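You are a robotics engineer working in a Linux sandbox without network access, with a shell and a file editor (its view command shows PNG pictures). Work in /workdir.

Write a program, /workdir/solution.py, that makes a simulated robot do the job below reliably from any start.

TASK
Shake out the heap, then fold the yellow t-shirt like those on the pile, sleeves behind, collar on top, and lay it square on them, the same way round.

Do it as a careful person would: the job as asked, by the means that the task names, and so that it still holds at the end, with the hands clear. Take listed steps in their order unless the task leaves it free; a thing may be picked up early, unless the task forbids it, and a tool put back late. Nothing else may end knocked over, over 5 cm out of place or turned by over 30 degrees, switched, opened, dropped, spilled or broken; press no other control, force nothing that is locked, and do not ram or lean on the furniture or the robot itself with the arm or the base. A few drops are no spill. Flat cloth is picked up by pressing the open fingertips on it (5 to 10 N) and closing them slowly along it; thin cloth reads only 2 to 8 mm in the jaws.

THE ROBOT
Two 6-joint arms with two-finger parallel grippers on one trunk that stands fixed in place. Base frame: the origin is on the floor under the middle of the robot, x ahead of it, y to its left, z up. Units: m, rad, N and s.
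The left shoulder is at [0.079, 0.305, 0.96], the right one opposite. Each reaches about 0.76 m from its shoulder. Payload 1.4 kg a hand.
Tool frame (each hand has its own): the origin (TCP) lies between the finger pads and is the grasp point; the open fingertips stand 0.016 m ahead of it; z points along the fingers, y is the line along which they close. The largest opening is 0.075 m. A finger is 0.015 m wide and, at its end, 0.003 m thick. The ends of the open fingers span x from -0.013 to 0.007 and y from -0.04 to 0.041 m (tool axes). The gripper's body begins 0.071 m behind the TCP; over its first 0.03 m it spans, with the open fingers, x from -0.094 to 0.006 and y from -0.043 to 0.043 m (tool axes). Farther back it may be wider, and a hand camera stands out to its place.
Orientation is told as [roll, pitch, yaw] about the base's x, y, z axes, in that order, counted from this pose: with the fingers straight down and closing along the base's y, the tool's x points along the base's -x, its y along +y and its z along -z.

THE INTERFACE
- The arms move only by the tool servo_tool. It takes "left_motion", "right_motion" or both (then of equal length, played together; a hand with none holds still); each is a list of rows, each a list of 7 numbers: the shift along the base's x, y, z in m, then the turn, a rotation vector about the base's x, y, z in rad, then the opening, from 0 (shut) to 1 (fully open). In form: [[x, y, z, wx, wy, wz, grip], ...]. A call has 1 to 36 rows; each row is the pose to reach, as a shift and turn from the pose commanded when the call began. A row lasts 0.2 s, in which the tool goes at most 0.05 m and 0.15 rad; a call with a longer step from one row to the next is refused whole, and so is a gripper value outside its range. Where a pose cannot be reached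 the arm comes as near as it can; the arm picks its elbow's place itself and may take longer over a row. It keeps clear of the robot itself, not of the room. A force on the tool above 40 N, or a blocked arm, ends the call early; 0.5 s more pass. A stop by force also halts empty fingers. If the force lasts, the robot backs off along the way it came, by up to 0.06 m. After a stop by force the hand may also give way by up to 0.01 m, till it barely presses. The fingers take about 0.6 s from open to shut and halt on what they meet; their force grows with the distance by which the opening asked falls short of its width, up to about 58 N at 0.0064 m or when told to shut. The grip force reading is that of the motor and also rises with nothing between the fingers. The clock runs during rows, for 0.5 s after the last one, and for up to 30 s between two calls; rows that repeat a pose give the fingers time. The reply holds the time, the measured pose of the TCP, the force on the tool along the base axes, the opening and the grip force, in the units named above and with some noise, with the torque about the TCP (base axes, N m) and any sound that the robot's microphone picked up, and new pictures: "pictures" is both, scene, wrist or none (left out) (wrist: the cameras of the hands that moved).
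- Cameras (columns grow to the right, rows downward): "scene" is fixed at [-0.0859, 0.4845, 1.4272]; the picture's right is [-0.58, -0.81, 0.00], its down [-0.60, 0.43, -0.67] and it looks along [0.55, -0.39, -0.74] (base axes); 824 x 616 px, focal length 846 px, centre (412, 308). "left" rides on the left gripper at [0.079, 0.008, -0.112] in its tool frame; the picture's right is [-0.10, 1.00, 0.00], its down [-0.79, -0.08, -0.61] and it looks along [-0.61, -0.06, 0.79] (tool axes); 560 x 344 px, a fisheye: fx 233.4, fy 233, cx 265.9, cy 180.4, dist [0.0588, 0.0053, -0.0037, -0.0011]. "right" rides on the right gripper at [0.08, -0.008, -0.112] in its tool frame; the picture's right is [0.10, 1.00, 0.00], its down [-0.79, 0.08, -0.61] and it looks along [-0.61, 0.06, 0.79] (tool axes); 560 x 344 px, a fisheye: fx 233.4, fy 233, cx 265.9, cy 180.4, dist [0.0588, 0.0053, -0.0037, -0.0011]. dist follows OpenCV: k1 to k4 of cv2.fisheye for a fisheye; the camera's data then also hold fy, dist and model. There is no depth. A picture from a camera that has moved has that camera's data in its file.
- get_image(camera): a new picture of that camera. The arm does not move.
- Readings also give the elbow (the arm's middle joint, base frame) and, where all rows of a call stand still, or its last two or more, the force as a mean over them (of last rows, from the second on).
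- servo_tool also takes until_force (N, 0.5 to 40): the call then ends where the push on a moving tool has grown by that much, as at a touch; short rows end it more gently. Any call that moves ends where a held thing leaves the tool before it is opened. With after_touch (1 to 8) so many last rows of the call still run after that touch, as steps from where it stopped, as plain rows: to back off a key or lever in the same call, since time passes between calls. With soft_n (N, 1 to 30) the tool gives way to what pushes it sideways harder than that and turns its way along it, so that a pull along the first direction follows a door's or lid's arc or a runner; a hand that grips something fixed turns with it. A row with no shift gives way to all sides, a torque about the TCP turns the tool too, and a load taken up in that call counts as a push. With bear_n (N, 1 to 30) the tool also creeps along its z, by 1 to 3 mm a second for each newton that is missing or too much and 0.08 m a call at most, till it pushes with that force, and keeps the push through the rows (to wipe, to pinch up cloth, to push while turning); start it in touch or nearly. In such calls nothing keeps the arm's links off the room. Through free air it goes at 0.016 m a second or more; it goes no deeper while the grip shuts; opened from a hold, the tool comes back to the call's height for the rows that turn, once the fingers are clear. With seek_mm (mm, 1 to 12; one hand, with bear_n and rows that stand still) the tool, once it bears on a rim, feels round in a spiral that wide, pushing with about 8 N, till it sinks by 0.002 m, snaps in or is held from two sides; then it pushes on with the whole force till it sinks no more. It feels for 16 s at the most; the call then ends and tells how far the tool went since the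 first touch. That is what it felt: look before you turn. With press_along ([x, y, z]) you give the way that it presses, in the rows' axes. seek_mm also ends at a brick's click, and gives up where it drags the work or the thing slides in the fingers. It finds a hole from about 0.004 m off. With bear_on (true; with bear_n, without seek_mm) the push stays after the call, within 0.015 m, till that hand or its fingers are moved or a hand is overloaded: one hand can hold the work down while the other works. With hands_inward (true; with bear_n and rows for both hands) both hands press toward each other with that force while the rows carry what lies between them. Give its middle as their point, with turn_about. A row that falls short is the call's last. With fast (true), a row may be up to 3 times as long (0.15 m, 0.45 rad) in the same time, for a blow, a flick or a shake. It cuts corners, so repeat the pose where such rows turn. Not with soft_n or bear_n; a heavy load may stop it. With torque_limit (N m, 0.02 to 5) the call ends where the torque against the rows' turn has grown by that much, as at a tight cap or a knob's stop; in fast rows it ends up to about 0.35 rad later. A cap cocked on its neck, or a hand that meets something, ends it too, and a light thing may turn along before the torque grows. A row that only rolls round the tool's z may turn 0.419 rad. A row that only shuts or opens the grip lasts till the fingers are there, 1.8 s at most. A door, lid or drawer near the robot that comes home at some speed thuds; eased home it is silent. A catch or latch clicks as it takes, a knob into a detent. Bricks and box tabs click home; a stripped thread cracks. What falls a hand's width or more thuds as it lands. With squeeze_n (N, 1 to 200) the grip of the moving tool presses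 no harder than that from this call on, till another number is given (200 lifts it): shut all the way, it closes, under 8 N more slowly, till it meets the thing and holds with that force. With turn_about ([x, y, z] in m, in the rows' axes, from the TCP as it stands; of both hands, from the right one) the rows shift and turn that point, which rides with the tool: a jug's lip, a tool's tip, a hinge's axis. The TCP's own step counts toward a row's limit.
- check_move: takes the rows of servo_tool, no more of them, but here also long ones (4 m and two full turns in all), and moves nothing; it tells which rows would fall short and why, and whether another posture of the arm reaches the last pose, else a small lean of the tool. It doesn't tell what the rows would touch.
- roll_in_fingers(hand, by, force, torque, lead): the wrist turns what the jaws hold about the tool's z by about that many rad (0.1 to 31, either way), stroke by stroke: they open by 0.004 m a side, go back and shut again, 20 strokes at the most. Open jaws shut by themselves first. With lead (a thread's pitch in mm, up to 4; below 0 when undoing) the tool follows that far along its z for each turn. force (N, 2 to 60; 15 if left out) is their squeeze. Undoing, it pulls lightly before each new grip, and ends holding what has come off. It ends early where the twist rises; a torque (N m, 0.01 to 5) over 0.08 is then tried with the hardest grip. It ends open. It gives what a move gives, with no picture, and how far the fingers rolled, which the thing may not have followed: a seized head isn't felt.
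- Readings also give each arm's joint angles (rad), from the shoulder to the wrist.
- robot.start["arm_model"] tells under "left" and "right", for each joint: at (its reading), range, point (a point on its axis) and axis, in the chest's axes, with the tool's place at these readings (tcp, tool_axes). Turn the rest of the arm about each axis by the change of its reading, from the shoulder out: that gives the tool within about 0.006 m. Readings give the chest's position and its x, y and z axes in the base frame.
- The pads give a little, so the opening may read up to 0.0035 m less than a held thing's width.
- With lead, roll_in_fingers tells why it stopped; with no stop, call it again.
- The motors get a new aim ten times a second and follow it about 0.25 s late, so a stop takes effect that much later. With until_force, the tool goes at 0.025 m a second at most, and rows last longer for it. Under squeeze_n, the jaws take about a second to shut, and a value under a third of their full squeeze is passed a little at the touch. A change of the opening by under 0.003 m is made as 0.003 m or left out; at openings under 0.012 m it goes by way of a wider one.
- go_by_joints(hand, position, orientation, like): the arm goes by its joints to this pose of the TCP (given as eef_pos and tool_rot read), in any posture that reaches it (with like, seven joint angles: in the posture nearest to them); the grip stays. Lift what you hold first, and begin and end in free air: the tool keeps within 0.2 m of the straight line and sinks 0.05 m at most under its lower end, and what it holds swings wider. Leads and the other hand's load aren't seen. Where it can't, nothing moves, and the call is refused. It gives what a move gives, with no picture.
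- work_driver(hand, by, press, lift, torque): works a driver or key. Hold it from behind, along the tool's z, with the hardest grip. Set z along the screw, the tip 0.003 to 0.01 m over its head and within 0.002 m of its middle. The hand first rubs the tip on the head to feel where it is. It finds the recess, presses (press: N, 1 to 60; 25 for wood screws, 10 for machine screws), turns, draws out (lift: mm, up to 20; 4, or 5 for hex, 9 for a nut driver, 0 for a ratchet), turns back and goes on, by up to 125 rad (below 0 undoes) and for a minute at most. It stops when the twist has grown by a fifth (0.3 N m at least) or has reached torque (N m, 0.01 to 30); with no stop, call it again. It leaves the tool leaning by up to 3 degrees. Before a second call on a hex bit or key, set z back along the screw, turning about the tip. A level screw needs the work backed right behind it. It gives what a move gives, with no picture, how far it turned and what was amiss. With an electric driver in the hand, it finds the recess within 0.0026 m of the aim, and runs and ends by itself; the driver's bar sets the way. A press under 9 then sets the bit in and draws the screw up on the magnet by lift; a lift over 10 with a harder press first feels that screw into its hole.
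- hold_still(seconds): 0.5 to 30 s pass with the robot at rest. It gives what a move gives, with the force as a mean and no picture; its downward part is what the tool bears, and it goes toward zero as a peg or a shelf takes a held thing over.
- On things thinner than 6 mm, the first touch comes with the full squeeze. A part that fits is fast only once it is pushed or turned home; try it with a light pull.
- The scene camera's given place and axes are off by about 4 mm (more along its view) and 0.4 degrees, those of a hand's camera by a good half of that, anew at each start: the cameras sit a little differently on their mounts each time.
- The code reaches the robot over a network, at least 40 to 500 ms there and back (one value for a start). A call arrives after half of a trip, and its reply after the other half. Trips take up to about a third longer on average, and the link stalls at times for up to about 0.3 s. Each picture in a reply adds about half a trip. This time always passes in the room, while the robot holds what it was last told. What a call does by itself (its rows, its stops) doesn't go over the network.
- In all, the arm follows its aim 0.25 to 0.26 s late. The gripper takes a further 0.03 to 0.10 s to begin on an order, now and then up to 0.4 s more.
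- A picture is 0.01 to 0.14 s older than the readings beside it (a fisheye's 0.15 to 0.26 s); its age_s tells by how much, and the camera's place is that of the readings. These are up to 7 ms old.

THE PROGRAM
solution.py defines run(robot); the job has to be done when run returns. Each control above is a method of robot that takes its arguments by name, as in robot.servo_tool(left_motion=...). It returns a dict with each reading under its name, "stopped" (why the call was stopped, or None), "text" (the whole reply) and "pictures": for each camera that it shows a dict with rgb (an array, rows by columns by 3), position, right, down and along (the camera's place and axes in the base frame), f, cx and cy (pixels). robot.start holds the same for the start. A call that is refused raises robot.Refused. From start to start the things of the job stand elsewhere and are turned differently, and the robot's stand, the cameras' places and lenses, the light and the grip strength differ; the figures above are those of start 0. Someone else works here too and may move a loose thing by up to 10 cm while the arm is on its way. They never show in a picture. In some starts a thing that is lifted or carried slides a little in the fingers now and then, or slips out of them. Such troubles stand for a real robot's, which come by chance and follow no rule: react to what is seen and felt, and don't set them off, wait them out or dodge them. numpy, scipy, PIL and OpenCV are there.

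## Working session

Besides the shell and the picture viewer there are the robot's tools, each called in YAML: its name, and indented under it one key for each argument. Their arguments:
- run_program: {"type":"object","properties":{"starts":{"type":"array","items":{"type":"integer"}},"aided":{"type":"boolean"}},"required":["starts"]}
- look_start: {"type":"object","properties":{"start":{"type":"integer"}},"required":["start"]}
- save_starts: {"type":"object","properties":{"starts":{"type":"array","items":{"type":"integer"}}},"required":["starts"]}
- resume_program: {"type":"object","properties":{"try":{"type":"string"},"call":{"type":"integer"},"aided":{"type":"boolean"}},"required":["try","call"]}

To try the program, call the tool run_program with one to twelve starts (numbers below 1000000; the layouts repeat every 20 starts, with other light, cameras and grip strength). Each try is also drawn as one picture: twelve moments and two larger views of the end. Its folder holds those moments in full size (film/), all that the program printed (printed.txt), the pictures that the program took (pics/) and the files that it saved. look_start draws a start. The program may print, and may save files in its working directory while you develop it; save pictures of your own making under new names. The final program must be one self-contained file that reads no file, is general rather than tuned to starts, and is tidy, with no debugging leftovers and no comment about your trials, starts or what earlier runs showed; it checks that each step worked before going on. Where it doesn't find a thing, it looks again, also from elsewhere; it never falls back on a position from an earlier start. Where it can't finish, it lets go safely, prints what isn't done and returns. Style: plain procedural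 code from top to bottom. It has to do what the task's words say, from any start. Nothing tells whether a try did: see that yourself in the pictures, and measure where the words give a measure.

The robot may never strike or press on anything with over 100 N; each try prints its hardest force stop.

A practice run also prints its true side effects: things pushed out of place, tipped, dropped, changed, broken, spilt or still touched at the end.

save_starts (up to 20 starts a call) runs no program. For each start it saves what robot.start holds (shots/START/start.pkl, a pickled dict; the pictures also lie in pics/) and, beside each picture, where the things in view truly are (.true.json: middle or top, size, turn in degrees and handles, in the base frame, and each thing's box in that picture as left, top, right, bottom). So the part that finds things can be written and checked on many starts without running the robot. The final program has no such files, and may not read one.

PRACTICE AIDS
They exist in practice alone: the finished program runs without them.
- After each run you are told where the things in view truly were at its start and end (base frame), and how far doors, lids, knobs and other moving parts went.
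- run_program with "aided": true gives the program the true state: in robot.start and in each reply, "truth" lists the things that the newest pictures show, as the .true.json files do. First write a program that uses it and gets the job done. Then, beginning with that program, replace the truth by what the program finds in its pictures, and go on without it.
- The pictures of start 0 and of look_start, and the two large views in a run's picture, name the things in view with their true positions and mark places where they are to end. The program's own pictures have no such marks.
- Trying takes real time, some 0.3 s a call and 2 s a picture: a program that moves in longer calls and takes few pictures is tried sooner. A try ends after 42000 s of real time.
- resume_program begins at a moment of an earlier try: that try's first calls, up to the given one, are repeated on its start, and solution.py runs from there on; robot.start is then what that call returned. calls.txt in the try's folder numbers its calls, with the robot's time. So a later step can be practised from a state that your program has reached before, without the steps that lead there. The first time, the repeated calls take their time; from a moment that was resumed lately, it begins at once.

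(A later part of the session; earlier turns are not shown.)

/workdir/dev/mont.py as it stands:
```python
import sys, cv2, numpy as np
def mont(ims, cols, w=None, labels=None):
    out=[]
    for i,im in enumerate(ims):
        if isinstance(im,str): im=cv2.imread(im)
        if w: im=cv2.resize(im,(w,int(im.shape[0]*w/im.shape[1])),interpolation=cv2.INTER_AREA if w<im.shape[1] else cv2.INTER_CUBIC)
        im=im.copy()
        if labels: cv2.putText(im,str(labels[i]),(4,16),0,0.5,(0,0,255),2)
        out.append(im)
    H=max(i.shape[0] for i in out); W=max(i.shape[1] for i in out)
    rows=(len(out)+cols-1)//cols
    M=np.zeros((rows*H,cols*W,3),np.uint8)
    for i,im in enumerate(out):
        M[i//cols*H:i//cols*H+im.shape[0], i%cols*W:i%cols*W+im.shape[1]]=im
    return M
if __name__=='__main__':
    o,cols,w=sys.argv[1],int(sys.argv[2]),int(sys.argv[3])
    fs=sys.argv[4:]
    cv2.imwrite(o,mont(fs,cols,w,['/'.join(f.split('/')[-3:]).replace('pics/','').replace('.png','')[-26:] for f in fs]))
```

```bash
cd /workdir; cat dev/m4.py
```

```text
# ---------------------------------------------------------------- shaking out

def wrists_for(grasps, end):
    """How two hands must lean and roll to take the grasps without the arms meeting; or None.

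    The wrists are set against the turn that they will make on the way to the end.
    """
    ends = both(end, 1.22, 0.35)
    turn = wrap(1.22 - bearing(grasps["left"][0] - grasps["right"][0]))
    rolls = {h: (azimuth(h, ends[h]) - azimuth(h, grasps[h][0]) - turn) / 2 for h in HANDS}
    for leans in (inward(grasps, lean) for lean in (0.15, 0.35, 0.55)):
        found = {h: stance(h, edge + 0.01 * heading(azimuth(h, edge)), way, 0.025, leans[h], rolls[h])
                 for h, (edge, way) in grasps.items()}
        if not all(found.values()):
            return None
        gaps = [clearance({h: lifted(h, pose[:2], rise) for h, pose in found.items()}) for rise in (0, 0.06, 0.125)]
        log("   room", np.round(gaps, 3))  #DEV
        if min(gaps) > 0.048:
            return leans, rolls
    return None


def share_out(pair, end):
    """Gives each of two grasps to the hand on its side; or None if the hands cannot take them."""
    grasps = dict(zip(HANDS, sorted(pair, key=lambda grasp: -grasp[0][1])))
    return grasps if wrists_for(grasps, end) else None


def nearest(tips, xy):
    return min(tips, key=lambda tip: norm(tip[0] - xy))[:2]


def lay_by_tip(view, tips, held, tried):
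    """Hangs the shirt from one tip and draws it out in a strip, which has its farthest corner for its other end."""
    held = np.array(held if held else [view["outline"].mean(0)])

    def cost(tip):
        edge, _, blunt = tip
        awkward = abs(norm(edge - BASE["left"][:2]) - 0.38) > 0.17
        return blunt - 0.5 * norm(held - edge).min() + 0.2 * awkward + sum(norm(xy - edge) < 0.04 for xy in tried)

    grasp = next(((edge, way) for edge, way, _ in sorted(tips, key=cost) if stance("left", edge, way, 0.033)), None)
    if not grasp:
        raise Trouble("the shirt is out of reach")
    tried.append(grasp[0])
    pinch(view, {"left": grasp}, 0.033, doubt=0.02)
    tried.clear()
    way = lay({"left": np.array([0.42, 0.6, 1.34])}, {"left": np.array([0.42, 0.07])})
    held = [fingertips("left")[:2]]
    release(["left"], 0.015 * way)
    return held


def take_off_pile(view):
    """Lifts the shirt straight off the pile by its thickest part and lays it on the table."""
    depth = cv2.distanceTransform(view["patch"].astype(np.uint8), cv2.DIST_L2, 5)
    spot = GRID[np.unravel_index(depth.argmax(), depth.shape)]
    way = heading(azimuth("left", spot) - np.pi / 2)
    pinch(view, {"left": (spot - 0.015 * way, way)}, doubt=1)
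    snap("left", "pinched")  #DEV
    carry({"left": ([], lifted("left", measured("left"), 0.38))})
    snap("left", "towing")  #DEV
    way = lay({"left": np.array([0.42, 0.6, 1.34])}, {"left": np.array([0.42, 0.15])})
    held = [fingertips("left")[:2]]
    release(["left"], 0.015 * way)
    return held


def take_pair(view, grasps, end, bite=0.022):
    """Pinches with both hands. Gives how far apart they hold the shirt."""
    pinch(view, grasps, bite, *wrists_for(grasps, end))
    return norm(fingertips("left") - fingertips("right"))


def lay_by_pair(view, grasps, end):
    """Hangs the shirt from two tips and lays it away from the robot, so that what hung down lies near."""
    top, end = np.array([0.26, 0.3, 1.21]), np.array(end)
    span = min(take_pair(view, grasps, TIPS_PLACE, 0.028) - 0.005, 0.46)
    way = lay(both(top, 1.31, span), both(end, 1.31, span))
    held = [fingertips(h)[:2] for h in HANDS]
    release(HANDS, 0.015 * way)
    return held


def lay_by_hem(view, grasps):
    """Hangs the shirt from its hem and lays it flat toward the robot."""
    top, end, span = np.array([0.659, 0.139, 1.23]), HEM_PLACE, SHIRT_WIDTH - 0.035
    span = min(take_pair(view, grasps, HEM_PLACE) + 0.04, span)
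    way = lay(both(top, 1.18, span), both(end, 1.18, span), 0.032)
    held = [fingertips(h)[:2] for h in HANDS]
    release(HANDS, 0.015 * way)
    return held


def change_hands(view, grasps):
    """Lays the hem down so that each hand can take the corner that the other one had."""
    top, end, span = np.array([0.33, 0.43, 1.2]), np.array([0.39, 0.3]), SHIRT_WIDTH - 0.035
    span = min(take_pair(view, grasps, HEM_PLACE) + 0.02, span)
    way = lay(both(top, 1.1, span), both(end, 1.05, span))
    pivot = fingertips("right")[:2]
    release(["right"], 0.015 * way)
    play(parking())
    arc = [at(pivot + (span - 0.01) * heading(a), TABLE_Z + 0.035) for a in np.linspace(1.05, -0.8, 7)[1:]]
    carry({"left": (arc[:-1], pose_at("left", arc[-1], turned_yaw("left", arc[-1], -1.85)))}, 0.035)
    held = [pivot, fingertips("left")[:2]]
    release(["left"], 0.015 * unit(arc[-1] - arc[-2])[:2])
    return held


def edge_near(view, xy, way):
    """A grasp on the edge that lies just behind xy."""
    u, w = local(view["outline"], (xy - 0.02 * way, way)).T
    return view["outline"][np.argmin(np.hypot(2 * u, w))], way


def lies_flat(view, frame):
    """Whether the body lies spread out with straight sides and square corners."""
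    body = share(view["patch"], frame, (-0.14, 0.14), (0.008, 0.36))
    corner = min(share(view["patch"], frame, (s * 0.125, s * 0.145), (0.005, 0.025)) for s in (1, -1))
    length = min(ends_at(view, frame, s * 0.075)[1] for s in (1, -1))
    bend = max(np.ptp([outermost(view, frame, s, (w - 0.01, w + 0.01))[0] for w in (0.03, 0.1, 0.18)]) for s in (1, -1))
    log("FLAT? body %.3f corner %.2f length %.3f sleeve %.2f bend %.3f" % (body, corner, length, least_sleeve(view, frame), bend), frame)  #DEV
    return body > 0.99 and corner > 0.7 and length > SHIRT_LENGTH - 0.03 and bend < 0.018


def least_sleeve(view, frame):
    """How much is to be seen of the sleeve that shows less."""
    return min(share(view["patch"], frame, (s * 0.165, s * 0.215), (0.22, 0.42)) for s in (1, -1))


def shoulder_grasps(view, frame):
    """Grasps at the far corners of a shirt that lies in the frame of its hem."""
    u, w = local(view["outline"], frame).T
    ways = [unit(frame[1] + side * left_of(frame[1])) for side in (1, -1)]
    return share_out([(view["outline"][np.argmax(w + side * u)], -way) for side, way in zip((1, -1), ways)], TIPS_PLACE)


def choose_pair(tips, held, last):
    """Grasps at the two ends of a strip; or at the point that hung lowest and the held tip farthest from it."""
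    if last == "tip":
        far = max(tips, key=lambda tip: norm(tip[0] - held[0]))[:2]
        near = nearest(tips, held[0])
        log("   strip", norm(far[0] - near[0]))  #DEV
        return share_out((far, near), TIPS_PLACE) if norm(far[0] - near[0]) > 0.43 else None
    depths = np.array([abs(local(tip[0], (held[0], unit(held[1] - held[0])))[0]) for tip in tips])
    peak = tips[np.argmax(depths + [0.4 * norm(tip[0] - held).max() - 0.4 * tip[2] for tip in tips])][:2]
    log("   peak", max(depths), peak)  #DEV
    pairs = (share_out((peak, nearest(tips, xy)), TIPS_PLACE) for xy in sorted(held, key=lambda xy: -norm(xy - peak[0])))
    return next(filter(None, pairs), None) if max(depths) > 0.17 else None


def shake_out():
    """Lifts, shakes and lays the shirt until it lies flat on its front, hem near. Gives the view and the hem's frame."""
    moves, held, tried = [], [], []
    while S["reply"]["t"] < TIME_LIMIT:
        last, hems = moves[-1] if moves else None, sum(move not in ("tip", "pair") for move in moves)
        try:
            view = overview("after_%s" % last, TABLE_Z + (0.004 if last == "hem" else 0.008))
            if S["pile"] and off_pile(view["outline"], S["pile"]).min() < 0.01:
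                held, moves = take_off_pile(overview("onpile", PILE_Z, spin_for(S["pile"][0]))), []
                continue
            tips = find_tips(view)
            hem = find_hem(view, tips, [np.mean(held, 0)] if last in ("hem", "change") else [])
            printed = print_of(view, view["yellow"])[1]
            log("STATE", last, "hem", hem, "print", printed)  #DEV
            grasps, move = None, "hem"
            if hem:
                frame, width = hem
                if last == "hem" and printed < 0.0003:
                    squared = square_up(view, frame, (1, -1))
                    sleeve = least_sleeve(view, squared)
                    if lies_flat(view, squared) and sleeve > (0.08 if hems < 3 else 0.03):
                        return view, squared
                    if sleeve < 0.03 and "shoulders" not in moves[-3:] and hems < 6:
                        grasps = shoulder_grasps(view, squared)
                        move = "shoulders" if grasps else "hem"
                corners = [(world([u, ends_at(view, frame, u)[0]], frame), frame[1])
                           for u in (width / 2 - 0.02, 0.02 - width / 2)]
                if not grasps and hems < 7 and moves[-4:] != ["hem"] * 4:
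                    grasps = share_out(corners, HEM_PLACE)
                    if grasps and last != "change" and (printed > 0.002) != (grasps["right"] is corners[0]):
                        move = "change"
            if not grasps and last in ("hem", "change") and moves[-2:] != ["hem"] * 2 and hems < 7:
                grasps = share_out([edge_near(view, xy, left_of(unit(held[1] - held[0]))) for xy in held], HEM_PLACE)
            if not grasps and (moves[-2:] == ["tip", "tip"] or last == "pair" and moves.count("pair") < 4):
                grasps, move = choose_pair(tips, held, last), "pair"
            if not grasps:
                move, moves = "tip", moves if last == "tip" else []
                if hem and any(stance("left", *corner, 0.033) for corner in corners):
                    tips, moves = [(*corner, 0) for corner in corners], ["tip"]
            log("MOVE", move)  #DEV
            if move == "tip":
                held = lay_by_tip(view, tips, held, tried)
            elif move == "pair":
                held = lay_by_pair(view, grasps, (0.55, 0.187) if last == "tip" else TIPS_PLACE)
            elif move == "shoulders":
                held = lay_by_pair(view, grasps, (0.66, 0.18))
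            else:
                held = lay_by_hem(view, grasps) if move == "hem" else change_hands(view, grasps)
            moves.append(move)
        except Trouble as trouble:
            print("While shaking out:", trouble)
            log("TROUBLE", trouble)  #DEV
            let_go()
            moves += ["failed"] * 3
    raise Trouble("the shirt would not lie flat")


# ---------------------------------------------------------------- folding

def fold_in(view, frame, side, point, to_along, crease):
    """Turns a point of the shirt's edge over onto its back, so that the side comes to the width of the pile."""
    way = -side * left_of(frame[1])
    bite = pinch(view, {"left": (world(point, frame), way)})
    move = max(2 * (abs(point[0]) - bite - crease), 0.04) * way + (to_along - point[1]) * frame[1]
    steps = [(norm(move) * (1 - math.cos(a)) / 2, 0.4 * norm(move) * math.sin(a) + 0.016 * a / np.pi)
             for a in np.linspace(0, np.pi, 7)[1:]]
    turn_over(["left"], unit(move), steps, 0.6, 0.03)
    release(["left"], 0.01 * way)


def fold_side(view, frame, side):
    """Folds one side onto the back: the hem's corner, the sleeve, then whatever still sticks out."""
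    flat = (view, frame)
    level = np.clip(outermost(view, frame, side, (0.22, 0.44))[1], 0.29, 0.35)
    tucks = 0
    for _ in range(7):
        corner, sleeve, widest = (outermost(view, frame, side, along) for along in ((0.012, 0.035), (0.2, 0.44), (0.02, 0.44)))
        log("WIDTHS", side, np.array([side * outermost(view, frame, side, (w - 0.01, w + 0.01))[0] for w in (0.025, 0.1, 0.2, 0.3, 0.37)]), "corner", corner, "sleeve", sleeve, "widest", widest)  #DEV
        if side * corner[0] > 0.125:
            point, to_along, crease = np.array([corner[0], 0.028]), 0.043, 0.0945 - 0.0025 * side
            log("MOVE corner", side, point)  #DEV
        elif side * sleeve[0] > 0.15:
            point, to_along, crease = sleeve, level + 0.01, 0.0805 + 0.0075 * side
            log("MOVE sleeve", side, point)  #DEV
        elif side * widest[0] > (0.107 if tucks < 2 else 0.12):
            to_along, crease, tucks = np.clip(widest[1], 0.03, 0.37), 0.076, tucks + 1
            point = outermost(view, frame, side, (to_along - 0.005, to_along + 0.005))
            log("MOVE tuck", side, point)  #DEV
        else:
            return view, frame
        try:
            fold_in(view, frame, side, point, to_along, crease)
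        except Trouble as trouble:
            print("While folding a side:", trouble)
            log("TROUBLE", trouble)  #DEV
            let_go()
        view = overview("side")
        frame = follow(*flat, view, side)
        S["frame"] = frame  #DEV
    raise Trouble("a side would not stay folded")


def near_sides(view, frame):
    """How far the narrow shirt reaches to the left and to the right at its near end."""
    start = ends_at(view, frame, 0)[0]
    return np.array([outermost(view, frame, s, (start, start + 0.05))[0] for s in (1, -1)])


def near_corners(view, frame):
    """Grasps for both hands at the near end of the narrow shirt."""
    sides = near_sides(view, frame)
    half = np.clip((sides[0] - sides[1]) / 2 - 0.02, 0.068, 0.08)
    return {h: (world([u, ends_at(view, frame, u)[0]], frame), frame[1])
            for h, u in zip(HANDS, sides.mean() + np.array([half, -half]))}


def fold_in_half(view, frame):
    """Folds the hem onto the shoulders. Lifting it first draws the shirt nearer."""
    log("MOVE half")  #DEV
    hem, shoulders = (world([np.mean([outermost(view, frame, s, (w - 0.03, w + 0.03))[0] for s in (1, -1)]), w], frame)
                      for w in (0.03, 0.35))
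    log("AXIS", local(hem, frame), local(shoulders, frame))  #DEV
    frame = (hem - 0.03 * frame[1], unit(shoulders - hem))
    length = np.mean([np.ptp(ends_at(view, frame, u)) for u in (0.06, -0.06)])
    far = 0.307 + 1.2 * np.clip(length - 0.42, -0.02, 0.02)
    log("LENGTH", length, far)  #DEV
    corners = near_corners(view, frame)
    pinch(view, corners, 0.026, inward(corners, 0.3))
    steps = [(part * far, height) for part, height in ((0, 0.18), (0.32, 0.175), (0.65, 0.15), (0.87, 0.085), (1, 0.025))]
    turn_over(HANDS, frame[1], steps, 0.3, 0.04)
    release(HANDS, 0.01 * frame[1])
    view = overview("half", TABLE_Z + 0.015)
    places = local(view["outline"], frame)
    size = np.ptp(places, axis=0)
    log("HALF", size, places.min(0), places.max(0))  #DEV
    if np.any(np.abs(size - [FOLDED_WIDTH, FOLDED_LENGTH]) > 0.06):
        raise Trouble("the fold came out askew")
    return view, (world(places.min(0) + [size[0] / 2, 0], frame), frame[1])


def turn_face_up(view, frame):
    """Lifts the folded shirt by its fold and lays it down on its other side."""
    log("MOVE flip")  #DEV
    corners = near_corners(view, frame)
    pinch(view, corners, 0.03, inward(corners, 0.3), doubt=0.02)
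    now = {h: measured(h) for h in HANDS}
    across = (now["left"][0] - now["right"][0])[:2]
    up, down = {}, {}
    for h, side in zip(HANDS, (1, -1)):
        yaw = split(now[h][1])[0] + bearing(left_of(RUNWAY[1])) - bearing(across)
        lean = -0.3 * side * left_of(RUNWAY[1])
        top, *via, end = (at(world([side * (norm(across) / 2 + 0.002), along], RUNWAY), z)
                          for along, z in ((0, 0.985), (0.09, 0.915), (0.21, 0.805), (0.258, 0.772)))
        up[h] = ([now[h][0] + at(0.05 * frame[1], 0.13), now[h][0] + at(0.03 * frame[1], 0.23)], pose_at(h, top, yaw, lean))
        down[h] = (via, pose_at(h, end, yaw, lean - 0.4 * RUNWAY[1]))
    carry(up, 0.04)
    carry(down, 0.03)
    release(HANDS, 0.01 * RUNWAY[1], 0.03, 0.035 * RUNWAY[1])


# ---------------------------------------------------------------- stacking

def pile_in(cam):
    return find_folded(read_view([cam], PILE_Z - 0.01), "pale")


def find_pile():
    """Finds the pile from above, then measures its place from close by. Gives the picture from above."""
    for spin in (1.7, 2.1, 1.3, 0.9, 1.7):
        cam = look(spin, "pile")
        pile = pile_in(cam)
        if pile and abs(spin - spin_for(pile[0])) > 0.3:
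            cam = look(spin_for(pile[0]), "pile")
            pile = pile_in(cam)
        if not pile:
            continue
        hover = pose_at("left", at(pile[0] - 0.04 * pile[1], PILE_Z + 0.08), bearing(pile[1]) + np.pi / 2)
        if bearing(pile[1]) > 0.79:
            hover = blade_poses([np.array([*world([0.05, 0], pile), PILE_Z + 0.06, bearing(pile[1]), 0.2])])[0]
        play({"left": swing("left", hover, 0.1)}, rest=2)
        close = colours(from_above(picture("left", "pileclose"), PILE_Z - 0.008))
        score, S["pile"] = fit_folded((close["pale"] | close["blue"]) * 1.0 - close["wood"], [pile], 0.04)
        log("PILE", pile, "close", S["pile"], score, "true", S.get("true pile"))  #DEV
        if score > 0.3:
            return cam
    raise Trouble("the pile is not to be seen")


def goal_on_pile():
    """The pile's frame, moved a little if the shirt's corner would come to lie against the beam."""
    gap = world([-FOLDED_WIDTH / 2, -FOLDED_LENGTH / 2], S["pile"])[1] - BEAM[1][1]
    return S["pile"][0] + [0, np.clip(0.01 - gap, 0, 0.008)], S["pile"][1]


def launch_path(start, way):
    """The fingers' path and the shirt's heading that bring it round to the launch place.

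    The shirt follows like a trailer with its axle 0.135 behind the fingers.
    """
    count, first = 60, bearing(way)
    last = first + 2 + wrap(bearing(-LAUNCH[1]) - first - 2)

    def unroll(x):
        angles = np.interp(np.linspace(0, 1, count), np.linspace(0, 1, len(x)), [first, *x[1:]])
        ways = heading(angles)
        return start + (np.cumsum(ways, 0) - way) * x[0] / (count - 1) + 0.135 * (ways - way), angles

    def faults(x):
        path, angles = unroll(x)
        return np.concatenate([200 * (path[-1] - LAUNCH[0]), [x[0], 10 * (angles[-1] - last)],
                               0.15 * np.diff(angles) / math.sqrt(x[0] / count),
                               40 * np.maximum(norm(path - BASE["left"][:2]) - 0.6, 0)])

    guess = [1.3 * norm(LAUNCH[0] - start) + 0.1, *np.linspace(first, last, 12)[1:]]
    return unroll(least_squares(faults, guess, bounds=([0.02] + [-np.inf] * 11, np.inf)).x)


def take_fold(view, folded, offset, bite, lean):
    """Pinches the fold so far to the right of its middle, the fingers leaning to the right."""
    across = np.mean(near_sides(view, folded)) - offset
    edge, way = world([across, ends_at(view, folded, across)[0]], folded), folded[1]
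    roll = wrap(bearing(way) + np.pi / 2 - azimuth("left", edge))
    return pinch(view, {"left": (edge, way)}, bite, {"left": -lean * left_of(way)}, {"left": roll}, doubt=0.02)


def turn_round(view, folded):
    """Draws the folded shirt flat over the table to the launch place, where its collar points away from the robot."""
    log("MOVE tow")  #DEV
    take_fold(view, folded, 0, 0.03, -0.2)
    carry({"left": ([], lifted("left", measured("left"), 0.022))}, 0.012)
    path, angles = launch_path(fingertips("left")[:2], -folded[1])
    poses, extra = [S["origin"]["left"]], np.zeros(2)
    yaws = split(poses[0][1])[0] + angles - angles[0]
    for xy, yaw, lean in list(zip(path, yaws, -0.3 * left_of(heading(angles))))[1:]:
        p, R = pose_at("left", at(xy, TABLE_Z + 0.038), yaw, lean + 0.7 * extra)
        poses.append((p - 0.016 * (UP + R[:, 2]), R))
        extra = split(R)[1] - lean
    move_held(into_rows({"left": poses}, 0, 0.035))
    release(["left"], opening=0.025, sweep=-0.025 * LAUNCH[1])


def blade_poses(keys):
    """Poses that hold the fold level along the fingers' slanted edges, as nearly as the arm allows.

    A key is the fingertips' place, the bearing of the collar and how far the fingers lean toward it.
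    """
    def pose(key, change):
        way = heading(key[3])
        R = rot(at(-(key[4] + change[1]) * left_of(way), 0)) @ posed(key[3] + np.pi / 2, (change[0] - BLADE_LEAN) * left_of(way))
        return key[:3] - 0.016 * R[:, 2], R

    options = sorted(itertools.product(np.arange(0, 0.7, 0.03), np.arange(-0.6, 0.41, 0.1)), key=lambda c: 4 * c[0] + abs(c[1]))
    changes = [next((c for c in options if allowed("left", *pose(key, c), slack=0.01)), None) for key in keys]
    if None in changes:
        raise Trouble("the pile is out of reach")
    return [pose(*pair) for pair in zip(keys, gaussian_filter1d(np.array(changes), 1.5, axis=0, mode="nearest"))]


def lowering(goal, length, hang, tilt):
    """Keys for the fingers from above the pile's collar down to its fold.

    Where the wrist cannot keep the fold level, the shirt hangs to the left by that tilt.
    """
    return [[*world([-BLADE_OFFSET - 0.006 - tilt * (0.05 + 0.04 * math.sin(angle)),
                     length / 2 - 0.003 - part * hang * math.cos(angle)], goal),
             PILE_Z + part * hang * math.sin(angle), bearing(goal[1]), 0.4]
            for part, angle in ((1.15, 1.62), (1, 1.57), (0.93, 1.15), (0.93, 0.75), (0.97, 0.4), (1, 0.15))]


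def lay_on_pile(view, folded):
    """Lifts the shirt by its fold, sets its collar on the pile's collar and lowers it about that end."""
    log("MOVE lay")  #DEV
    goal, length = goal_on_pile(), np.ptp(local(view["outline"], folded)[:, 1])
    hang = length + 0.005 - take_fold(view, folded, BLADE_OFFSET, 0.052, BLADE_LEAN)
    snap("left", "pinched")  #DEV
    up = [[*fingertips("left") + at(gone * folded[1], rise), bearing(folded[1]), lean]
          for gone, rise, lean in ((0, 0, 0.09), (0.02, 0.1, 0.1), (0.04, 0.16, 0.2), (0.07, 0.24, 0.3))]
    top = blade_poses(np.array(lowering(goal, length, hang, 0)[:1]))[0]
    tilt = max(math.asin(-top[1][2] @ [math.cos(BLADE_LEAN), 0, math.sin(BLADE_LEAN)]), 0)
    down = lowering(goal, length, hang, tilt)
    log("TILT", tilt)  #DEV
    for keys in map(np.array, (up, [up[-1], down[0]], down)):
        steps = np.vstack([np.linspace(a, b, math.ceil(norm(b[:3] - a[:3]) / 0.012) + 1)[1:] for a, b in zip(keys, keys[1:])])
        move_held(into_rows({"left": [S["origin"]["left"]] + blade_poses(steps)}, 0, 0.026))
        snap("left", "towing")  #DEV
    release(["left"], opening=0.025, sweep=-0.02 * goal[1])
    snap("left", "released")  #DEV
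    pat(goal, length)


def pat(frame, length):
    """Presses the fold flat where the fingers have curled it up."""
    for across in (0, -0.055, 0.055):
        low = pose_at("left", at(world([across, 0.025 - length / 2], frame), PILE_Z + 0.026), bearing(frame[1]) + np.pi / 2)
        high = lifted("left", low, 0.06)
        play({"left": line(S["origin"]["left"], high, 0.33) + line(high, low, 0.33, 0.015) + line(low, high, 0.33, 0.03)})


def misfit(view, pile):
    """The worst of the ways in which the shirt fails to match the pile, as a part of what is tolerable."""
    folded = find_folded(view, "yellow", bearing(pile[1]) + np.arange(-0.5, 0.51, 0.1))
    if not folded:
        return np.inf
    usual, most = reaches(view, folded)
    sizes = ((usual + most) / 2 - PILE_EDGES).reshape(2, 2).sum(1)
    edges = np.mean(reaches(view, pile), 0) - PILE_EDGES
    turn = wrap(bearing(folded[1]) - bearing(pile[1]))
    centring = local(print_of(view, view["yellow"])[0], folded)[0]
    log("FINAL sizes", sizes, "edges", edges, "out", most - usual, "turn %.2f print %.3f" % (turn, centring))  #DEV
    return np.abs([*sizes / 0.023, *edges / 0.022, *(most - usual) / 0.017, turn / 0.15, centring / 0.02]).max()


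def bring_to_launch(leeway):
    """Checks the fold from the front and turns the shirt round. Gives a view of it and its frame."""
    collar, spin = np.pi - 0.3, 0.0
    for _ in range(4):
        view = overview("flipped", TABLE_Z + 0.015, spin)
        folded = find_folded(view, "yellow", collar + np.arange(-1, 1.01, 0.1))
        if not folded:
            raise Trouble("the folded shirt does not show its front")
        log("CHECK", *reaches(view, folded))  #DEV
        if np.abs((reaches(view, folded)[0] - PILE_EDGES).reshape(2, 2).sum(1)).max() > 0.028 * leeway:
            raise Trouble("the folded shirt is not of the pile's size")
        if folded[1] @ LAUNCH[1] > 0.85 and norm(local(folded[0], LAUNCH) - [0, 0.09]) < 0.08:
            return view, folded
        try:
            turn_round(view, folded)
        except Trouble as trouble:
            print("While turning the shirt round:", trouble)
            log("TROUBLE", trouble)  #DEV
            let_go()
        collar, spin = split(measured("left")[1])[0] - np.pi / 2, 0.6
    raise Trouble("the folded shirt would not turn round")


def stack(leeway):
    """Turns the folded shirt round and lays it on the pile. Gives its misfit there."""
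    view, folded = bring_to_launch(leeway)
    above = find_pile()
    lay_on_pile(view, folded)
    pile = pile_in(above)
    return misfit(overview("flipped", PILE_Z + 0.015, spin_for(pile[0])), pile)


def run(robot):
    S.update(robot=robot, reply=robot.start, grip={h: 1.0 for h in HANDS}, pile=None,
             weight=np.eye(3) / 0.05 ** 2, evidence=np.zeros(3))
    S["origin"] = {h: measured(h) for h in HANDS}
    for attempt in itertools.count():
        try:
            view, frame = shake_out()
            for side in (1, -1):
                view, frame = fold_side(view, frame, side)
            turn_face_up(*fold_in_half(view, frame))
            last = S["reply"]["t"] > TIME_LIMIT - 330
            worst = stack(2 if last else 1)
            log("MISFIT %.2f" % worst)  #DEV
            if worst < 1 + 0.05 * attempt:
                return
            print("The shirt does not lie neatly on the pile.")
            if last:
                return
        except Trouble as trouble:
            print("A step failed:", trouble)
            log("TROUBLE", trouble)  #DEV
            let_go()
            if S["reply"]["t"] > TIME_LIMIT:
                print("The shirt is not folded and stacked.")
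                return
        except Exception as e:  #DEV
            import traceback  #DEV
            log(traceback.format_exc())  #DEV
            print(repr(e))  #DEV
            return  #DEV
```

```bash
cd /workdir; cat dev/story.py | head -40; ls tries 2>/dev/null | tail -40; ls; cat /tmp/t48.py
```

```text
import sys,re
for d in sys.argv[1:]:
    t=0; out=[]
    for l in open(d+'/log.txt'):
        m=re.match(r'  t=([\d.]+)',l)
        if m: t=float(m[1]); continue
        l=re.sub(r'array\(|np\.float\d+','',l.strip())
        if l.startswith('MOVE'): out.append('%d:%s'%(t,l.split()[1]))
        elif l.startswith('EMPTY'): out.append('E'+''.join(h[0] for h in re.findall('left|right',l)))
        elif l.startswith('TROUBLE'): out.append('!(%s)'%l[8:].replace('a move was ','').replace('stopped: stopped in ','')[:48])
        elif l.startswith('FLAT'): out.append('[%s]'%' '.join(l.split()[2:9:2]))
        elif l.startswith('STATE') and 'hem None' not in l: out.append('H%s'%('+' if float(l.split()[-1])>0.002 else '-' if float(l.split()[-1])<0.0003 else '?'))
        elif l.startswith(('HALF','FINAL','CHECK')): out.append(l[:70])
        elif 'Error' in l and 'raise' not in l: out.append(l[:60])
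    print(d.split('_')[-1],' '.join(out),'| end %d'%t)
__pycache__
dev
pics
runs
shots
solution.py
start0
view
import sys,re; sys.path.insert(0,'/workdir/dev')
from lib2 import *
m=load('m1','m2','m3','m4',quiet=True); ims=[];names=[]
for r in sorted(glob.glob('runs/04[23]_*')):
    for f in sorted(glob.glob(r+'/shot_*_after_hem.pkl')):
        d=shot(f); v=m.read_view([cam_of(m,d)],0.744); m.S['pile']=None
        if m.print_of(v,v['yellow'])[1]>0.0003: continue
        tips=m.find_tips(v); hem=m.find_hem(v,tips,[m.HEM_PLACE])
        im=np.ascontiguousarray(v['top'][...,::-1]); tr=truth_of(d)
        for k,c in enumerate(tr['own_corners']): cv2.circle(im,px(c),3,((0,0,255),(0,0,255),(255,0,0),(255,0,0))[k],-1)
        cv2.circle(im,px(tr['neck']),3,(0,255,0),-1); txt='no hem'
        if hem:
            fr=m.square_up(v,hem[0],(1,-1)); box(m,im,fr,0.155,0,0.425,(255,255,255))
            try: ok=m.lies_flat(v,fr)
            except m.Trouble: ok=False
            txt='%s %.2f'%('OK' if ok else 'no',m.least_sleeve(v,fr))
        ims.append(crop(im,0.18,0.78,-0.08,0.52,0.7)); names.append('%s %d %s'%(r[-2:],d['t'],txt))
print(len(ims))
cv2.imwrite('/workdir/view/a.png',mont(ims,9,None,names))
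```

```bash
cd /workdir; python3 dev/story.py runs/042_* runs/043_* | cut -c1-900; cat dev/lib2.py; cat /tmp/t47.py
```

```text
start44 3:tip 29:tip 56:pair El 85:pair !(an arm fell short of its goal) 104:tip 131:tip 155:pair H- 178:hem H+ 209:change H- 242:hem H- [1.000 1.00 0.409 0.17] 273:corner 291:sleeve 309:corner 326:sleeve 342:half HALF [0.184 0.228] [-0.095  0.145] [0.089 0.373] 360:flip CHECK [0.088 0.087 0.117 0.115] [0.093 0.091 0.122 0.124] 388:tow CHECK [0.087 0.088 0.116 0.113] [0.093 0.09  0.121 0.12 ] 412:lay FINAL sizes [-0.009  0.008] edges [-0.007 -0.     0.003  0.007] out [0 | end 443
start45 3:tip 34:tip 63:pair 91:tip 121:tip 150:pair 178:pair El El !(row 8 (right hand): the held thing left the tool) 214:tip 243:tip 268:pair 295:pair 321:pair 350:pair H- 375:hem H+ 401:change SystemError: time cap | end 434
start47 4:tip 31:tip 59:tip 84:pair 110:pair H- 137:hem !(the shirt slipped out of the fingers) 162:tip 190:tip 217:pair 241:pair El H- 274:hem H- [0.950 1.00 0.381 0.00] 304:hem H- [0.906 0.86 0.354 0.00] 331:hem H- [0.927 1.00 0.379 0.00] 357:hem !(the shirt slipped out of the fingers) 383:tip 411:tip SystemError: time cap | end 434
start49 3:tip 33:tip 61:pair 86:pair H- 113:hem H+ 137:change H- 172:hem 205:tip 234:tip El 268:pair 294:pair H- 323:hem H+ 347:change 381:hem H- [0.996 0.90 0.407 0.26] 411:corner 430:sleeve El 454:tuck 473:tuck 491:corner 508:corner 525:sleeve 544:half HALF [0.205 0.242] [-0.101  0.161] [0.104 0.404] 563:flip CHECK [0.098 0.101 0.105 0.108] [0.105 0.117 0.112 0.112] 593:towon FINAL sizes [ 0.033 -0.014] edges [ 0.013  0.019  0.004 -0.017] out [0 | end 633
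start50 3:tip 32:tip 59:pair 87:pair H- 115:pair H- 147:hem H+ 173:change !(an arm fell short of its goal) H+ 187:change !(an arm fell short of its goal) H+ 200:tip 231:pair 259:pair H- 287:hem H- [1.000 1.00 0.413 0.17] 315:corner 336:sleeve 356:corner 376:sleeve 396:half HALF [0.175 0.214] [-0.089  0.151] [0.086 0.366] 419:flip CHECK [0.09  0.093 0.104 0.114] [0.099 0.106 0.113 0.117] 452:tow CHECK [0.094 0.092 0.111 0.105] [0.102 0.1   0.119 0.108] 478:lay FINAL sizes [-0.014 -0.02 ] edges [-0.003 -0.009  0.015 -0.032] out [0 | end 515
start52 4:tip 36:tip 68:pair 95:pair 126:pair 161:pair 195:tip 233:tip 265:pair 294:pair H- 330:hem H+ 359:change H- 402:hem !(an arm fell short of its goal) 411:tip SystemError: time cap | end 440
start54 3:tip 29:tip 54:pair 77:pair H- 100:hem H- [0.928 0.06 0.381 0.00] 127:hem H- [0.991 1.00 0.380 0.00] 154:hem H- [0.984 1.00 0.383 0.00] 180:hem !(an arm fell short of its goal) H- 192:tip 222:pair H- 248:hem H+ 277:change H- 312:hem !(an arm fell short of its goal) H- 320:hem !(an arm fell short of its goal) H- 328:tip 356:pair H- 381:hem H? 412:hem SystemError: time cap | end 436
start55 3:tip 28:tip 53:pair 77:tip 103:tip 129:pair H? 154:hem H+ 180:change 216:hem H- [0.980 0.36 0.384 0.00] 246:hem H- [0.999 0.97 0.395 0.00] 276:hem H- [1.000 1.00 0.399 0.09] 303:corner 321:sleeve 340:corner 357:sleeve 375:half HALF [0.193 0.215] [-0.105  0.15 ] [0.089 0.365] 395:flip CHECK [0.092 0.096 0.112 0.113] [0.102 0.101 0.12  0.117] 424:tow CHECK [0.094 0.094 0.109 0.112] [0.104 0.101 0.116 0.114] 448:lay FINAL sizes [ 0.013 -0.01 ] edges [-0.002  0.014  0.009 -0.016] out [0 | end 479
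start57 3:tip 30:tip 57:pair 88:pair H- 113:hem H- [1.000 1.00 0.421 0.37] 137:corner 153:sleeve 172:corner 189:sleeve 206:half HALF [0.179 0.217] [-0.087  0.145] [0.092 0.362] 227:flip CHECK [0.089 0.089 0.108 0.112] [0.097 0.098 0.118 0.113] 256:tow CHECK [0.09  0.09  0.107 0.108] [0.099 0.1   0.118 0.111] 279:lay FINAL sizes [-0.009 -0.016] edges [ 0.003 -0.016  0.017 -0.033] out [0 !(the shirt does not lie neatly on the pile) 348:tip 375:tip 402:pair SystemError: time cap | end 422
start58 3:tip 32:tip 61:pair Er 98:pair 129:pair 156:pair El !(the shirt slipped out of the fingers) 188:tip 216:tip 246:pair 271:pair H- 299:hem H- [1.000 1.00 0.431 0.31] 326:corner 345:sleeve 364:corner 382:sleeve 401:half HALF [0.187 0.216] [-0.087  0.162] [0.1   0.379] 418:flip CHECK [0.093 0.084 0.112 0.113] [0.095 0.116 0.123 0.117] 450:tow CHECK [0.089 0.085 0.111 0.112] [0.097 0.119 0.12  0.115] 475:lay FINAL sizes [-0.004 -0.011] edges [ 0.009 -0.014  0.006 -0.015] out [0 | end 508
start59 4:tip 37:tip 70:pair 100:pair H- 131:hem H+ 161:change H- 201:hem H- [1.000 1.00 0.411 0.19] 239:corner 261:sleeve El 288:corner 311:sleeve 332:half HALF [0.186 0.223] [-0.093  0.152] [0.093 0.375] 352:flip CHECK [0.085 0.084 0.116 0.113] [0.091 0.094 0.123 0.12 ] 388:towon FINAL sizes [-0.007  0.005] edges [ 0.009 -0.015  0.002  0.002] out [0 | end 430
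start62 3:tip 28:tip 52:pair 76:pair H- 101:hem Er H+ 131:change H- 166:hem H- [1.000 1.00 0.400 0.19] 194:corner 212:sleeve 230:corner 248:sleeve 265:half !(the shirt slipped out of the fingers) 283:tip 307:tip 333:pair 355:pair H- 379:hem H+ 404:change El SystemError: time cap | end 439
start61 3:tip 29:tip H- 53:hem El H- [0.969 0.00 0.374 0.07] 89:hem H- [0.979 0.00 0.423 0.23] 116:tip 143:pair 166:pair El El El !(the fingers got no hold on the shirt) 191:tip 219:tip 245:pair H- 267:pair H- 291:hem Er Er H+ 325:change H- 358:hem H- [0.983 1.00 0.373 0.00] 388:shoulders El H- 416:hem H- [1.000 1.00 0.400 0.06] 442:corner 458:sleeve El El El !(the fingers got no hold on the shirt) 483:sleeve El El El !(the fingers got no hold on the shirt) 507:sleeve El El El !(the fingers got no hold on the shirt) 530:sleeve El El El !(the fingers got no hold on the shirt) 553:sleeve El El El !(the fingers got no hold on the shirt) 577:sleeve El El El !(the fingers got no hold on the shirt) !(a side would not stay folded) 603:tip 633:tip 657:pair 685:pair !(the shirt would not lie flat) | end 707
start63 3:tip 28:tip 53:pair 76:pair 101:pair !(row 5 (left hand): the force on the tool passed ) 117:tip 143:tip 169:pair H- 192:hem H- [0.909 1.00 0.357 0.00] 220:shoulders El 250:tip 279:tip 307:tip 333:pair 358:pair H- 381:hem El !(the shirt slipped out of the fingers) 418:tip 445:tip 471:tip El 505:tip 530:tip 553:tip 579:tip 603:tip 629:pair 651:pair !(row 6 (left hand): the force on the tool passed ) 663:tip !(the shirt would not lie flat) | end 688
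start65 3:tip 39:tip El El 83:pair 110:pair 137:pair !(row 6 (left hand): the force on the tool passed ) 152:tip 181:tip 211:pair 239:pair H? 268:pair 296:pair !(row 13 (right hand): the held thing left the too) 321:tip 354:tip 385:pair El El H+ 426:change H- 470:hem H- [0.948 1.00 0.405 0.00] 507:shoulders Elr El H- 552:hem H- [1.000 1.00 0.426 0.54] 580:corner 601:sleeve El 627:tuck 648:corner 667:sleeve 688:half HALF [0.185 0.226] [-0.099  0.167] [0.087 0.393] 709:flip CHECK [0.087 0.09  0.103 0.103] [0.098 0.097 0.108 0.108] 731:tow CHECK [0.088 0.091 0.105 0.106] [0.103 0.099 0.109 0.109] 768:lay FINAL sizes [-0.008  0.003] edges [ 0.029 -0.04   0.012  0.006] out [0 | end 805
start66 4:tip 34:tip 63:pair H- 91:hem H- [0.999 1.00 0.380 0.06] 125:hem H- [0.997 1.00 0.383 0.00] 156:shoulders H- 186:hem H- [1.000 1.00 0.395 0.15] 216:hem H- [1.000 1.00 0.405 0.09] 250:corner 271:sleeve 292:corner 314:sleeve 334:half HALF [0.213 0.22 ] [-0.103  0.14 ] [0.11  0.359] 355:flip CHECK [0.101 0.1   0.117 0.118] [0.106 0.102 0.125 0.119] 378:tow CHECK [0.101 0.102 0.117 0.116] [0.107 0.105 0.126 0.118] 411:lay FINAL sizes [0.021 0.026] edges [0.015 0.006 0.009 0.017] out [0.003 0 | end 448
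start67 3:tip 31:tip 56:pair 81:pair H- 109:hem H+ 135:change El H- 181:hem H- [0.997 0.68 0.394 0.20] 212:hem H- [0.996 0.19 0.406 0.12] 240:hem H- [0.994 0.05 0.408 0.11] 268:hem H- [0.920 0.00 0.393 0.00] 298:tip El 336:pair H- 363:hem H- [0.854 1.00 0.323 0.00] 395:hem H- [0.860 1.00 0.324 0.00] 422:hem H- [0.929 0.06 0.345 0.23] 450:hem !(an arm fell short of its goal) H- 464:hem H- [0.984 1.00 0.385 0.00] 495:tip 524:tip 554:tip 581:pair 605:pair H- 634:hem El H- [1.000 1.00 0.409 0.33] 668:corner 687:sleeve 706:corner 725:sleeve 744:half HALF [0.188 0.217] [-0.094  0.147] [0.094 0.364] 765:flip CHECK [0.089 0.093 0.108 0.11 ] [0.099 0.097 0.115 0.113] 786:tow CHECK [0.089 0.091 0.105 0.105] [0.099 0.096 0.114 0.108] 818:lay FINAL sizes [ 0.001 -0.004] edges [ 0.016 -0.016 -0.003 -0.002] out [0 | end 852
start68 3:tip 29:tip 54:pair Er H? 83:hem H+ 112:change H- 145:hem Elr H- [0.989 0.96 0.407 0.00] 179:shoulders El H- 209:hem Er H- [0.990 0.98 0.410 0.00] 238:hem H- [1.000 1.00 0.406 0.00] 264:hem H- [1.000 1.00 0.400 0.00] 287:tip 312:pair 336:pair Er 365:tip 389:tip 415:pair 440:pair H- 465:hem H+ 487:change H- 521:hem H- [0.991 1.00 0.375 0.03] 551:hem H- [0.998 1.00 0.402 0.16] 576:corner 593:sleeve 611:corner 627:sleeve 645:half HALF [0.207 0.22 ] [-0.115  0.147] [0.092 0.367] 661:flip CHECK [0.101 0.101 0.105 0.109] [0.108 0.107 0.119 0.112] 679:tow | end 690
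start71 3:tip 31:tip 59:pair 89:pair H- 115:hem H- [1.000 1.00 0.425 0.34] 141:corner 159:sleeve 177:tuck 195:corner 213:sleeve 231:half El HALF [0.192 0.222] [-0.093  0.178] [0.099 0.4  ] 255:flip CHECK [0.088 0.088 0.106 0.106] [0.097 0.098 0.114 0.11 ] 275:tow | end 287
start72 4:tip 35:tip 65:pair El El 106:pair H- 138:pair Er 182:pair !(an arm fell short of its goal) 207:tip 242:tip El 279:pair 312:pair !(row 7 (right hand): the arm was blocked; the com) H- 344:hem H+ 371:change H- 409:hem !(an arm fell short of its goal) H- 430:tip 462:pair El 498:pair !(row 6 (left hand): the force on the tool passed ) 516:tip 548:tip El El 590:pair 619:pair El El H- 663:hem !(the shirt would not lie flat) | end 688
start73 3:tip 38:tip El 76:pair Elr El 120:pair Er H- 161:hem H- [1.000 1.00 0.421 0.47] 188:corner 209:sleeve El 236:tuck 256:tuck El 283:corner 302:sleeve 322:half HALF [0.192 0.218] [-0.096  0.171] [0.096 0.389] 341:flip CHECK [0.091 0.094 0.116 0.116] [0.101 0.103 0.124 0.124] 365:tow CHECK [0.094 0.095 0.119 0.12 ] [0.108 0.105 0.128 0.122] 398:lay FINAL sizes [0.001 0.012] edges [ 0.037 -0.031  0.009  0.008] out [0.0 | end 436
start76 3:tip 30:tip 55:pair H? 81:hem H+ 108:change H- 142:hem H- [1.000 0.99 0.427 0.21] 174:corner 193:sleeve 210:corner El El 238:sleeve 257:half HALF [0.188 0.244] [-0.095  0.194] [0.094 0.438] 275:flip CHECK [0.08  0.089 0.108 0.114] [0.089 0.095 0.12  0.117] 294:tow | end 307
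start79 4:tip 35:tip 62:pair 88:pair H- 115:hem H- [1.000 1.00 0.399 0.23] 141:corner 159:sleeve El 182:corner 202:sleeve 219:half HALF [0.172 0.226] [-0.088  0.141] [0.084 0.367] 237:flip CHECK [0.084 0.088 0.113 0.114] [0.094 0.091 0.12  0.119] 255:tow CHECK [0.09  0.088 0.111 0.114] [0.096 0.096 0.118 0.118] 286:lay FINAL sizes [0.003 0.007] edges [ 0.03  -0.027 -0.004  0.022] out [0.0 354:tip 381:tip 409:pair H- 433:hem H+ 458:change El H- 495:hem H- [0.987 0.86 0.392 0.00] 524:shoulders H- 549:hem H- [1.000 1.00 0.403 0.35] 573:corner 591:sleeve El El 620:tuck 636:corner 656:sleeve 674:half HALF [0.189 0.22 ] [-0.094  0.144] [0.095 0.364] 691:flip CHECK [0.087 0.091 0.114 0.116] [0.101 0.095 0.122 0.123] 711:tow CHECK [0.087 0.09  0.111 0.114] [0.104 0.099 0.119 0.116] 741:lay FINAL sizes [0.001 0.006] edges [ 0.025 -0.027 -0.01   0.017] out [0.0 | end 773
start82 3:tip 31:tip 58:pair H- 86:hem H- [0.966 0.58 0.356 0.34] 119:hem H- [0.969 0.77 0.358 0.00] 154:shoulders H- 181:hem H- [1.000 1.00 0.417 0.22] 206:corner 224:sleeve 244:corner 263:sleeve 282:half HALF [0.182 0.215] [-0.092  0.152] [0.09  0.367] 302:flip CHECK [0.094 0.092 0.118 0.119] [0.096 0.096 0.127 0.121] 322:tow !(refused: the controller broke the call off; the ) CHECK [0.095 0.093 0.113 0.112] [0.099 0.095 0.121 0.116] 354:lay FINAL sizes [0.023 0.039] edges [ 0.026 -0.001  0.012  0.026] out [0.0 437:tip 463:tip 489:pair H? 515:pair 544:pair 570:pair Er Er 610:tip 637:tip 665:pair !(the shirt would not lie flat) | end 686
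import sys,glob,pickle,numpy as np,cv2,types
sys.path.insert(0,'/workdir/dev')
from mont import mont
def load(*names,quiet=False):
    m=types.ModuleType('m'); g=m.__dict__
    exec(compile(''.join(open('/workdir/dev/%s.py'%n).read() for n in names),'joined','exec'),g)
    g['log']=(lambda *a:None) if quiet else print
    g['keep']=lambda *a:None
    return m
def shot(f): return pickle.load(open(f,'rb'))
def cam_of(m,d):
    """runs the program's own picture() on a saved shot"""
    h=d['hand']; p,R=d['pose']
    class Rb:
        def get_image(s,camera): return dict(pictures={h:d['cam']})
    m.S.update(robot=Rb(),reply={h+'_eef_pos':p,h+'_tool_rot':m.Rotation.from_matrix(R@m.DOWN).as_euler('xyz'),h+'_opening':d['opening']})
    cam=m.picture(h)
    if 'weight' in d: m.S.update(weight=d['weight'],evidence=d['evidence'])
    else: m.S.update(weight=np.eye(3)*400,evidence=400*cam['axes'].T@d.get('turn',np.zeros(3)))
    return cam
def crop(im,x0=0.1,x1=0.85,y0=-0.1,y1=0.7,scale=1.0):
    i=lambda v:int(round((v+0.25)/0.002))
    im=np.ascontiguousarray(im[max(0,i(y0)):i(y1),max(0,i(x0)):i(x1)].swapaxes(0,1)[::-1,::-1])
    return cv2.resize(im,None,fx=scale,fy=scale,interpolation=cv2.INTER_AREA if scale<1 else cv2.INTER_LINEAR) if scale!=1 else im
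def px(xy): return tuple(int(round((v+0.25)/0.002)) for v in xy[:2])
def truth_of(d,name='yellow'):
    for t in d.get('truth') or []:
        if name in t['name']: return t
def name(f): return f.split('/')[-2][4:]+' '+f.split('/')[-1][5:-4].replace('_left','').replace('_right','R')
def box(m,im,frame,hw,w0,w1,col):
    cv2.polylines(im,[np.int32([px(m.world(q,frame)) for q in ((hw,w0),(hw,w1),(-hw,w1),(-hw,w0))])],True,col,1)
import sys,re; sys.path.insert(0,'/workdir/dev')
from lib2 import *
m=load('m1','m2','m3','m4',quiet=True); ims=[];names=[]; store=[]
pat=re.compile(r'  t=([\d.]+) \(\d+s\) (left|right) to \[([^\]]*)\]')
for r in sorted(glob.glob('runs/04[23]_*')):
    L=open(r+'/log.txt').read().split('\n'); low={}
    for l in L:
        k=pat.match(l)
        if k:
            p=np.array(k[3].split(),float)
            if 0.77<p[2]<0.80: low[k[2]]=p[:2]
        if l.startswith('SNAP') and l.split()[2]=='after_pair':
            f=glob.glob(r+'/shot_%03d_*'%int(l.split()[1]))[0]; d=shot(f); v=m.read_view([cam_of(m,d)],0.748); m.S['pile']=None
            held=[low['left'],low['right']]; tips=m.find_tips(v); hem=m.find_hem(v,tips,[])
            store.append((f,held))
            hanging=hem and m.norm(np.array(held)-hem[0][0]).min()>0.25
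            if hanging: continue
            im=np.ascontiguousarray(v['top'][...,::-1]); tr=truth_of(d)
            for k,c in enumerate(tr['own_corners']): cv2.circle(im,px(c),3,((0,0,255),(0,0,255),(255,0,0),(255,0,0))[k],-1)
            cv2.circle(im,px(tr['neck']),3,(0,255,0),-1)
            for t in tips: cv2.circle(im,px(t[0]),5,(255,255,255),1)
            if hem: cv2.line(im,px(m.world([hem[1]/2,0],hem[0])),px(m.world([-hem[1]/2,0],hem[0])),(255,0,255),2)
            ims.append(crop(im,0.16,0.76,-0.08,0.52,0.62)); names.append('%s %d'%(r[-2:],d['t']))
pickle.dump(store,open('/tmp/afterpair.pkl','wb'))
print(len(ims),len(store))
cv2.imwrite('/workdir/view/a.png',mont(ims,10,None,names))
```

```bash
cd /workdir; time python3 /tmp/t48.py
```

```text
52
real	0m11.959s
user	0m11.390s
sys	0m0.710s
```

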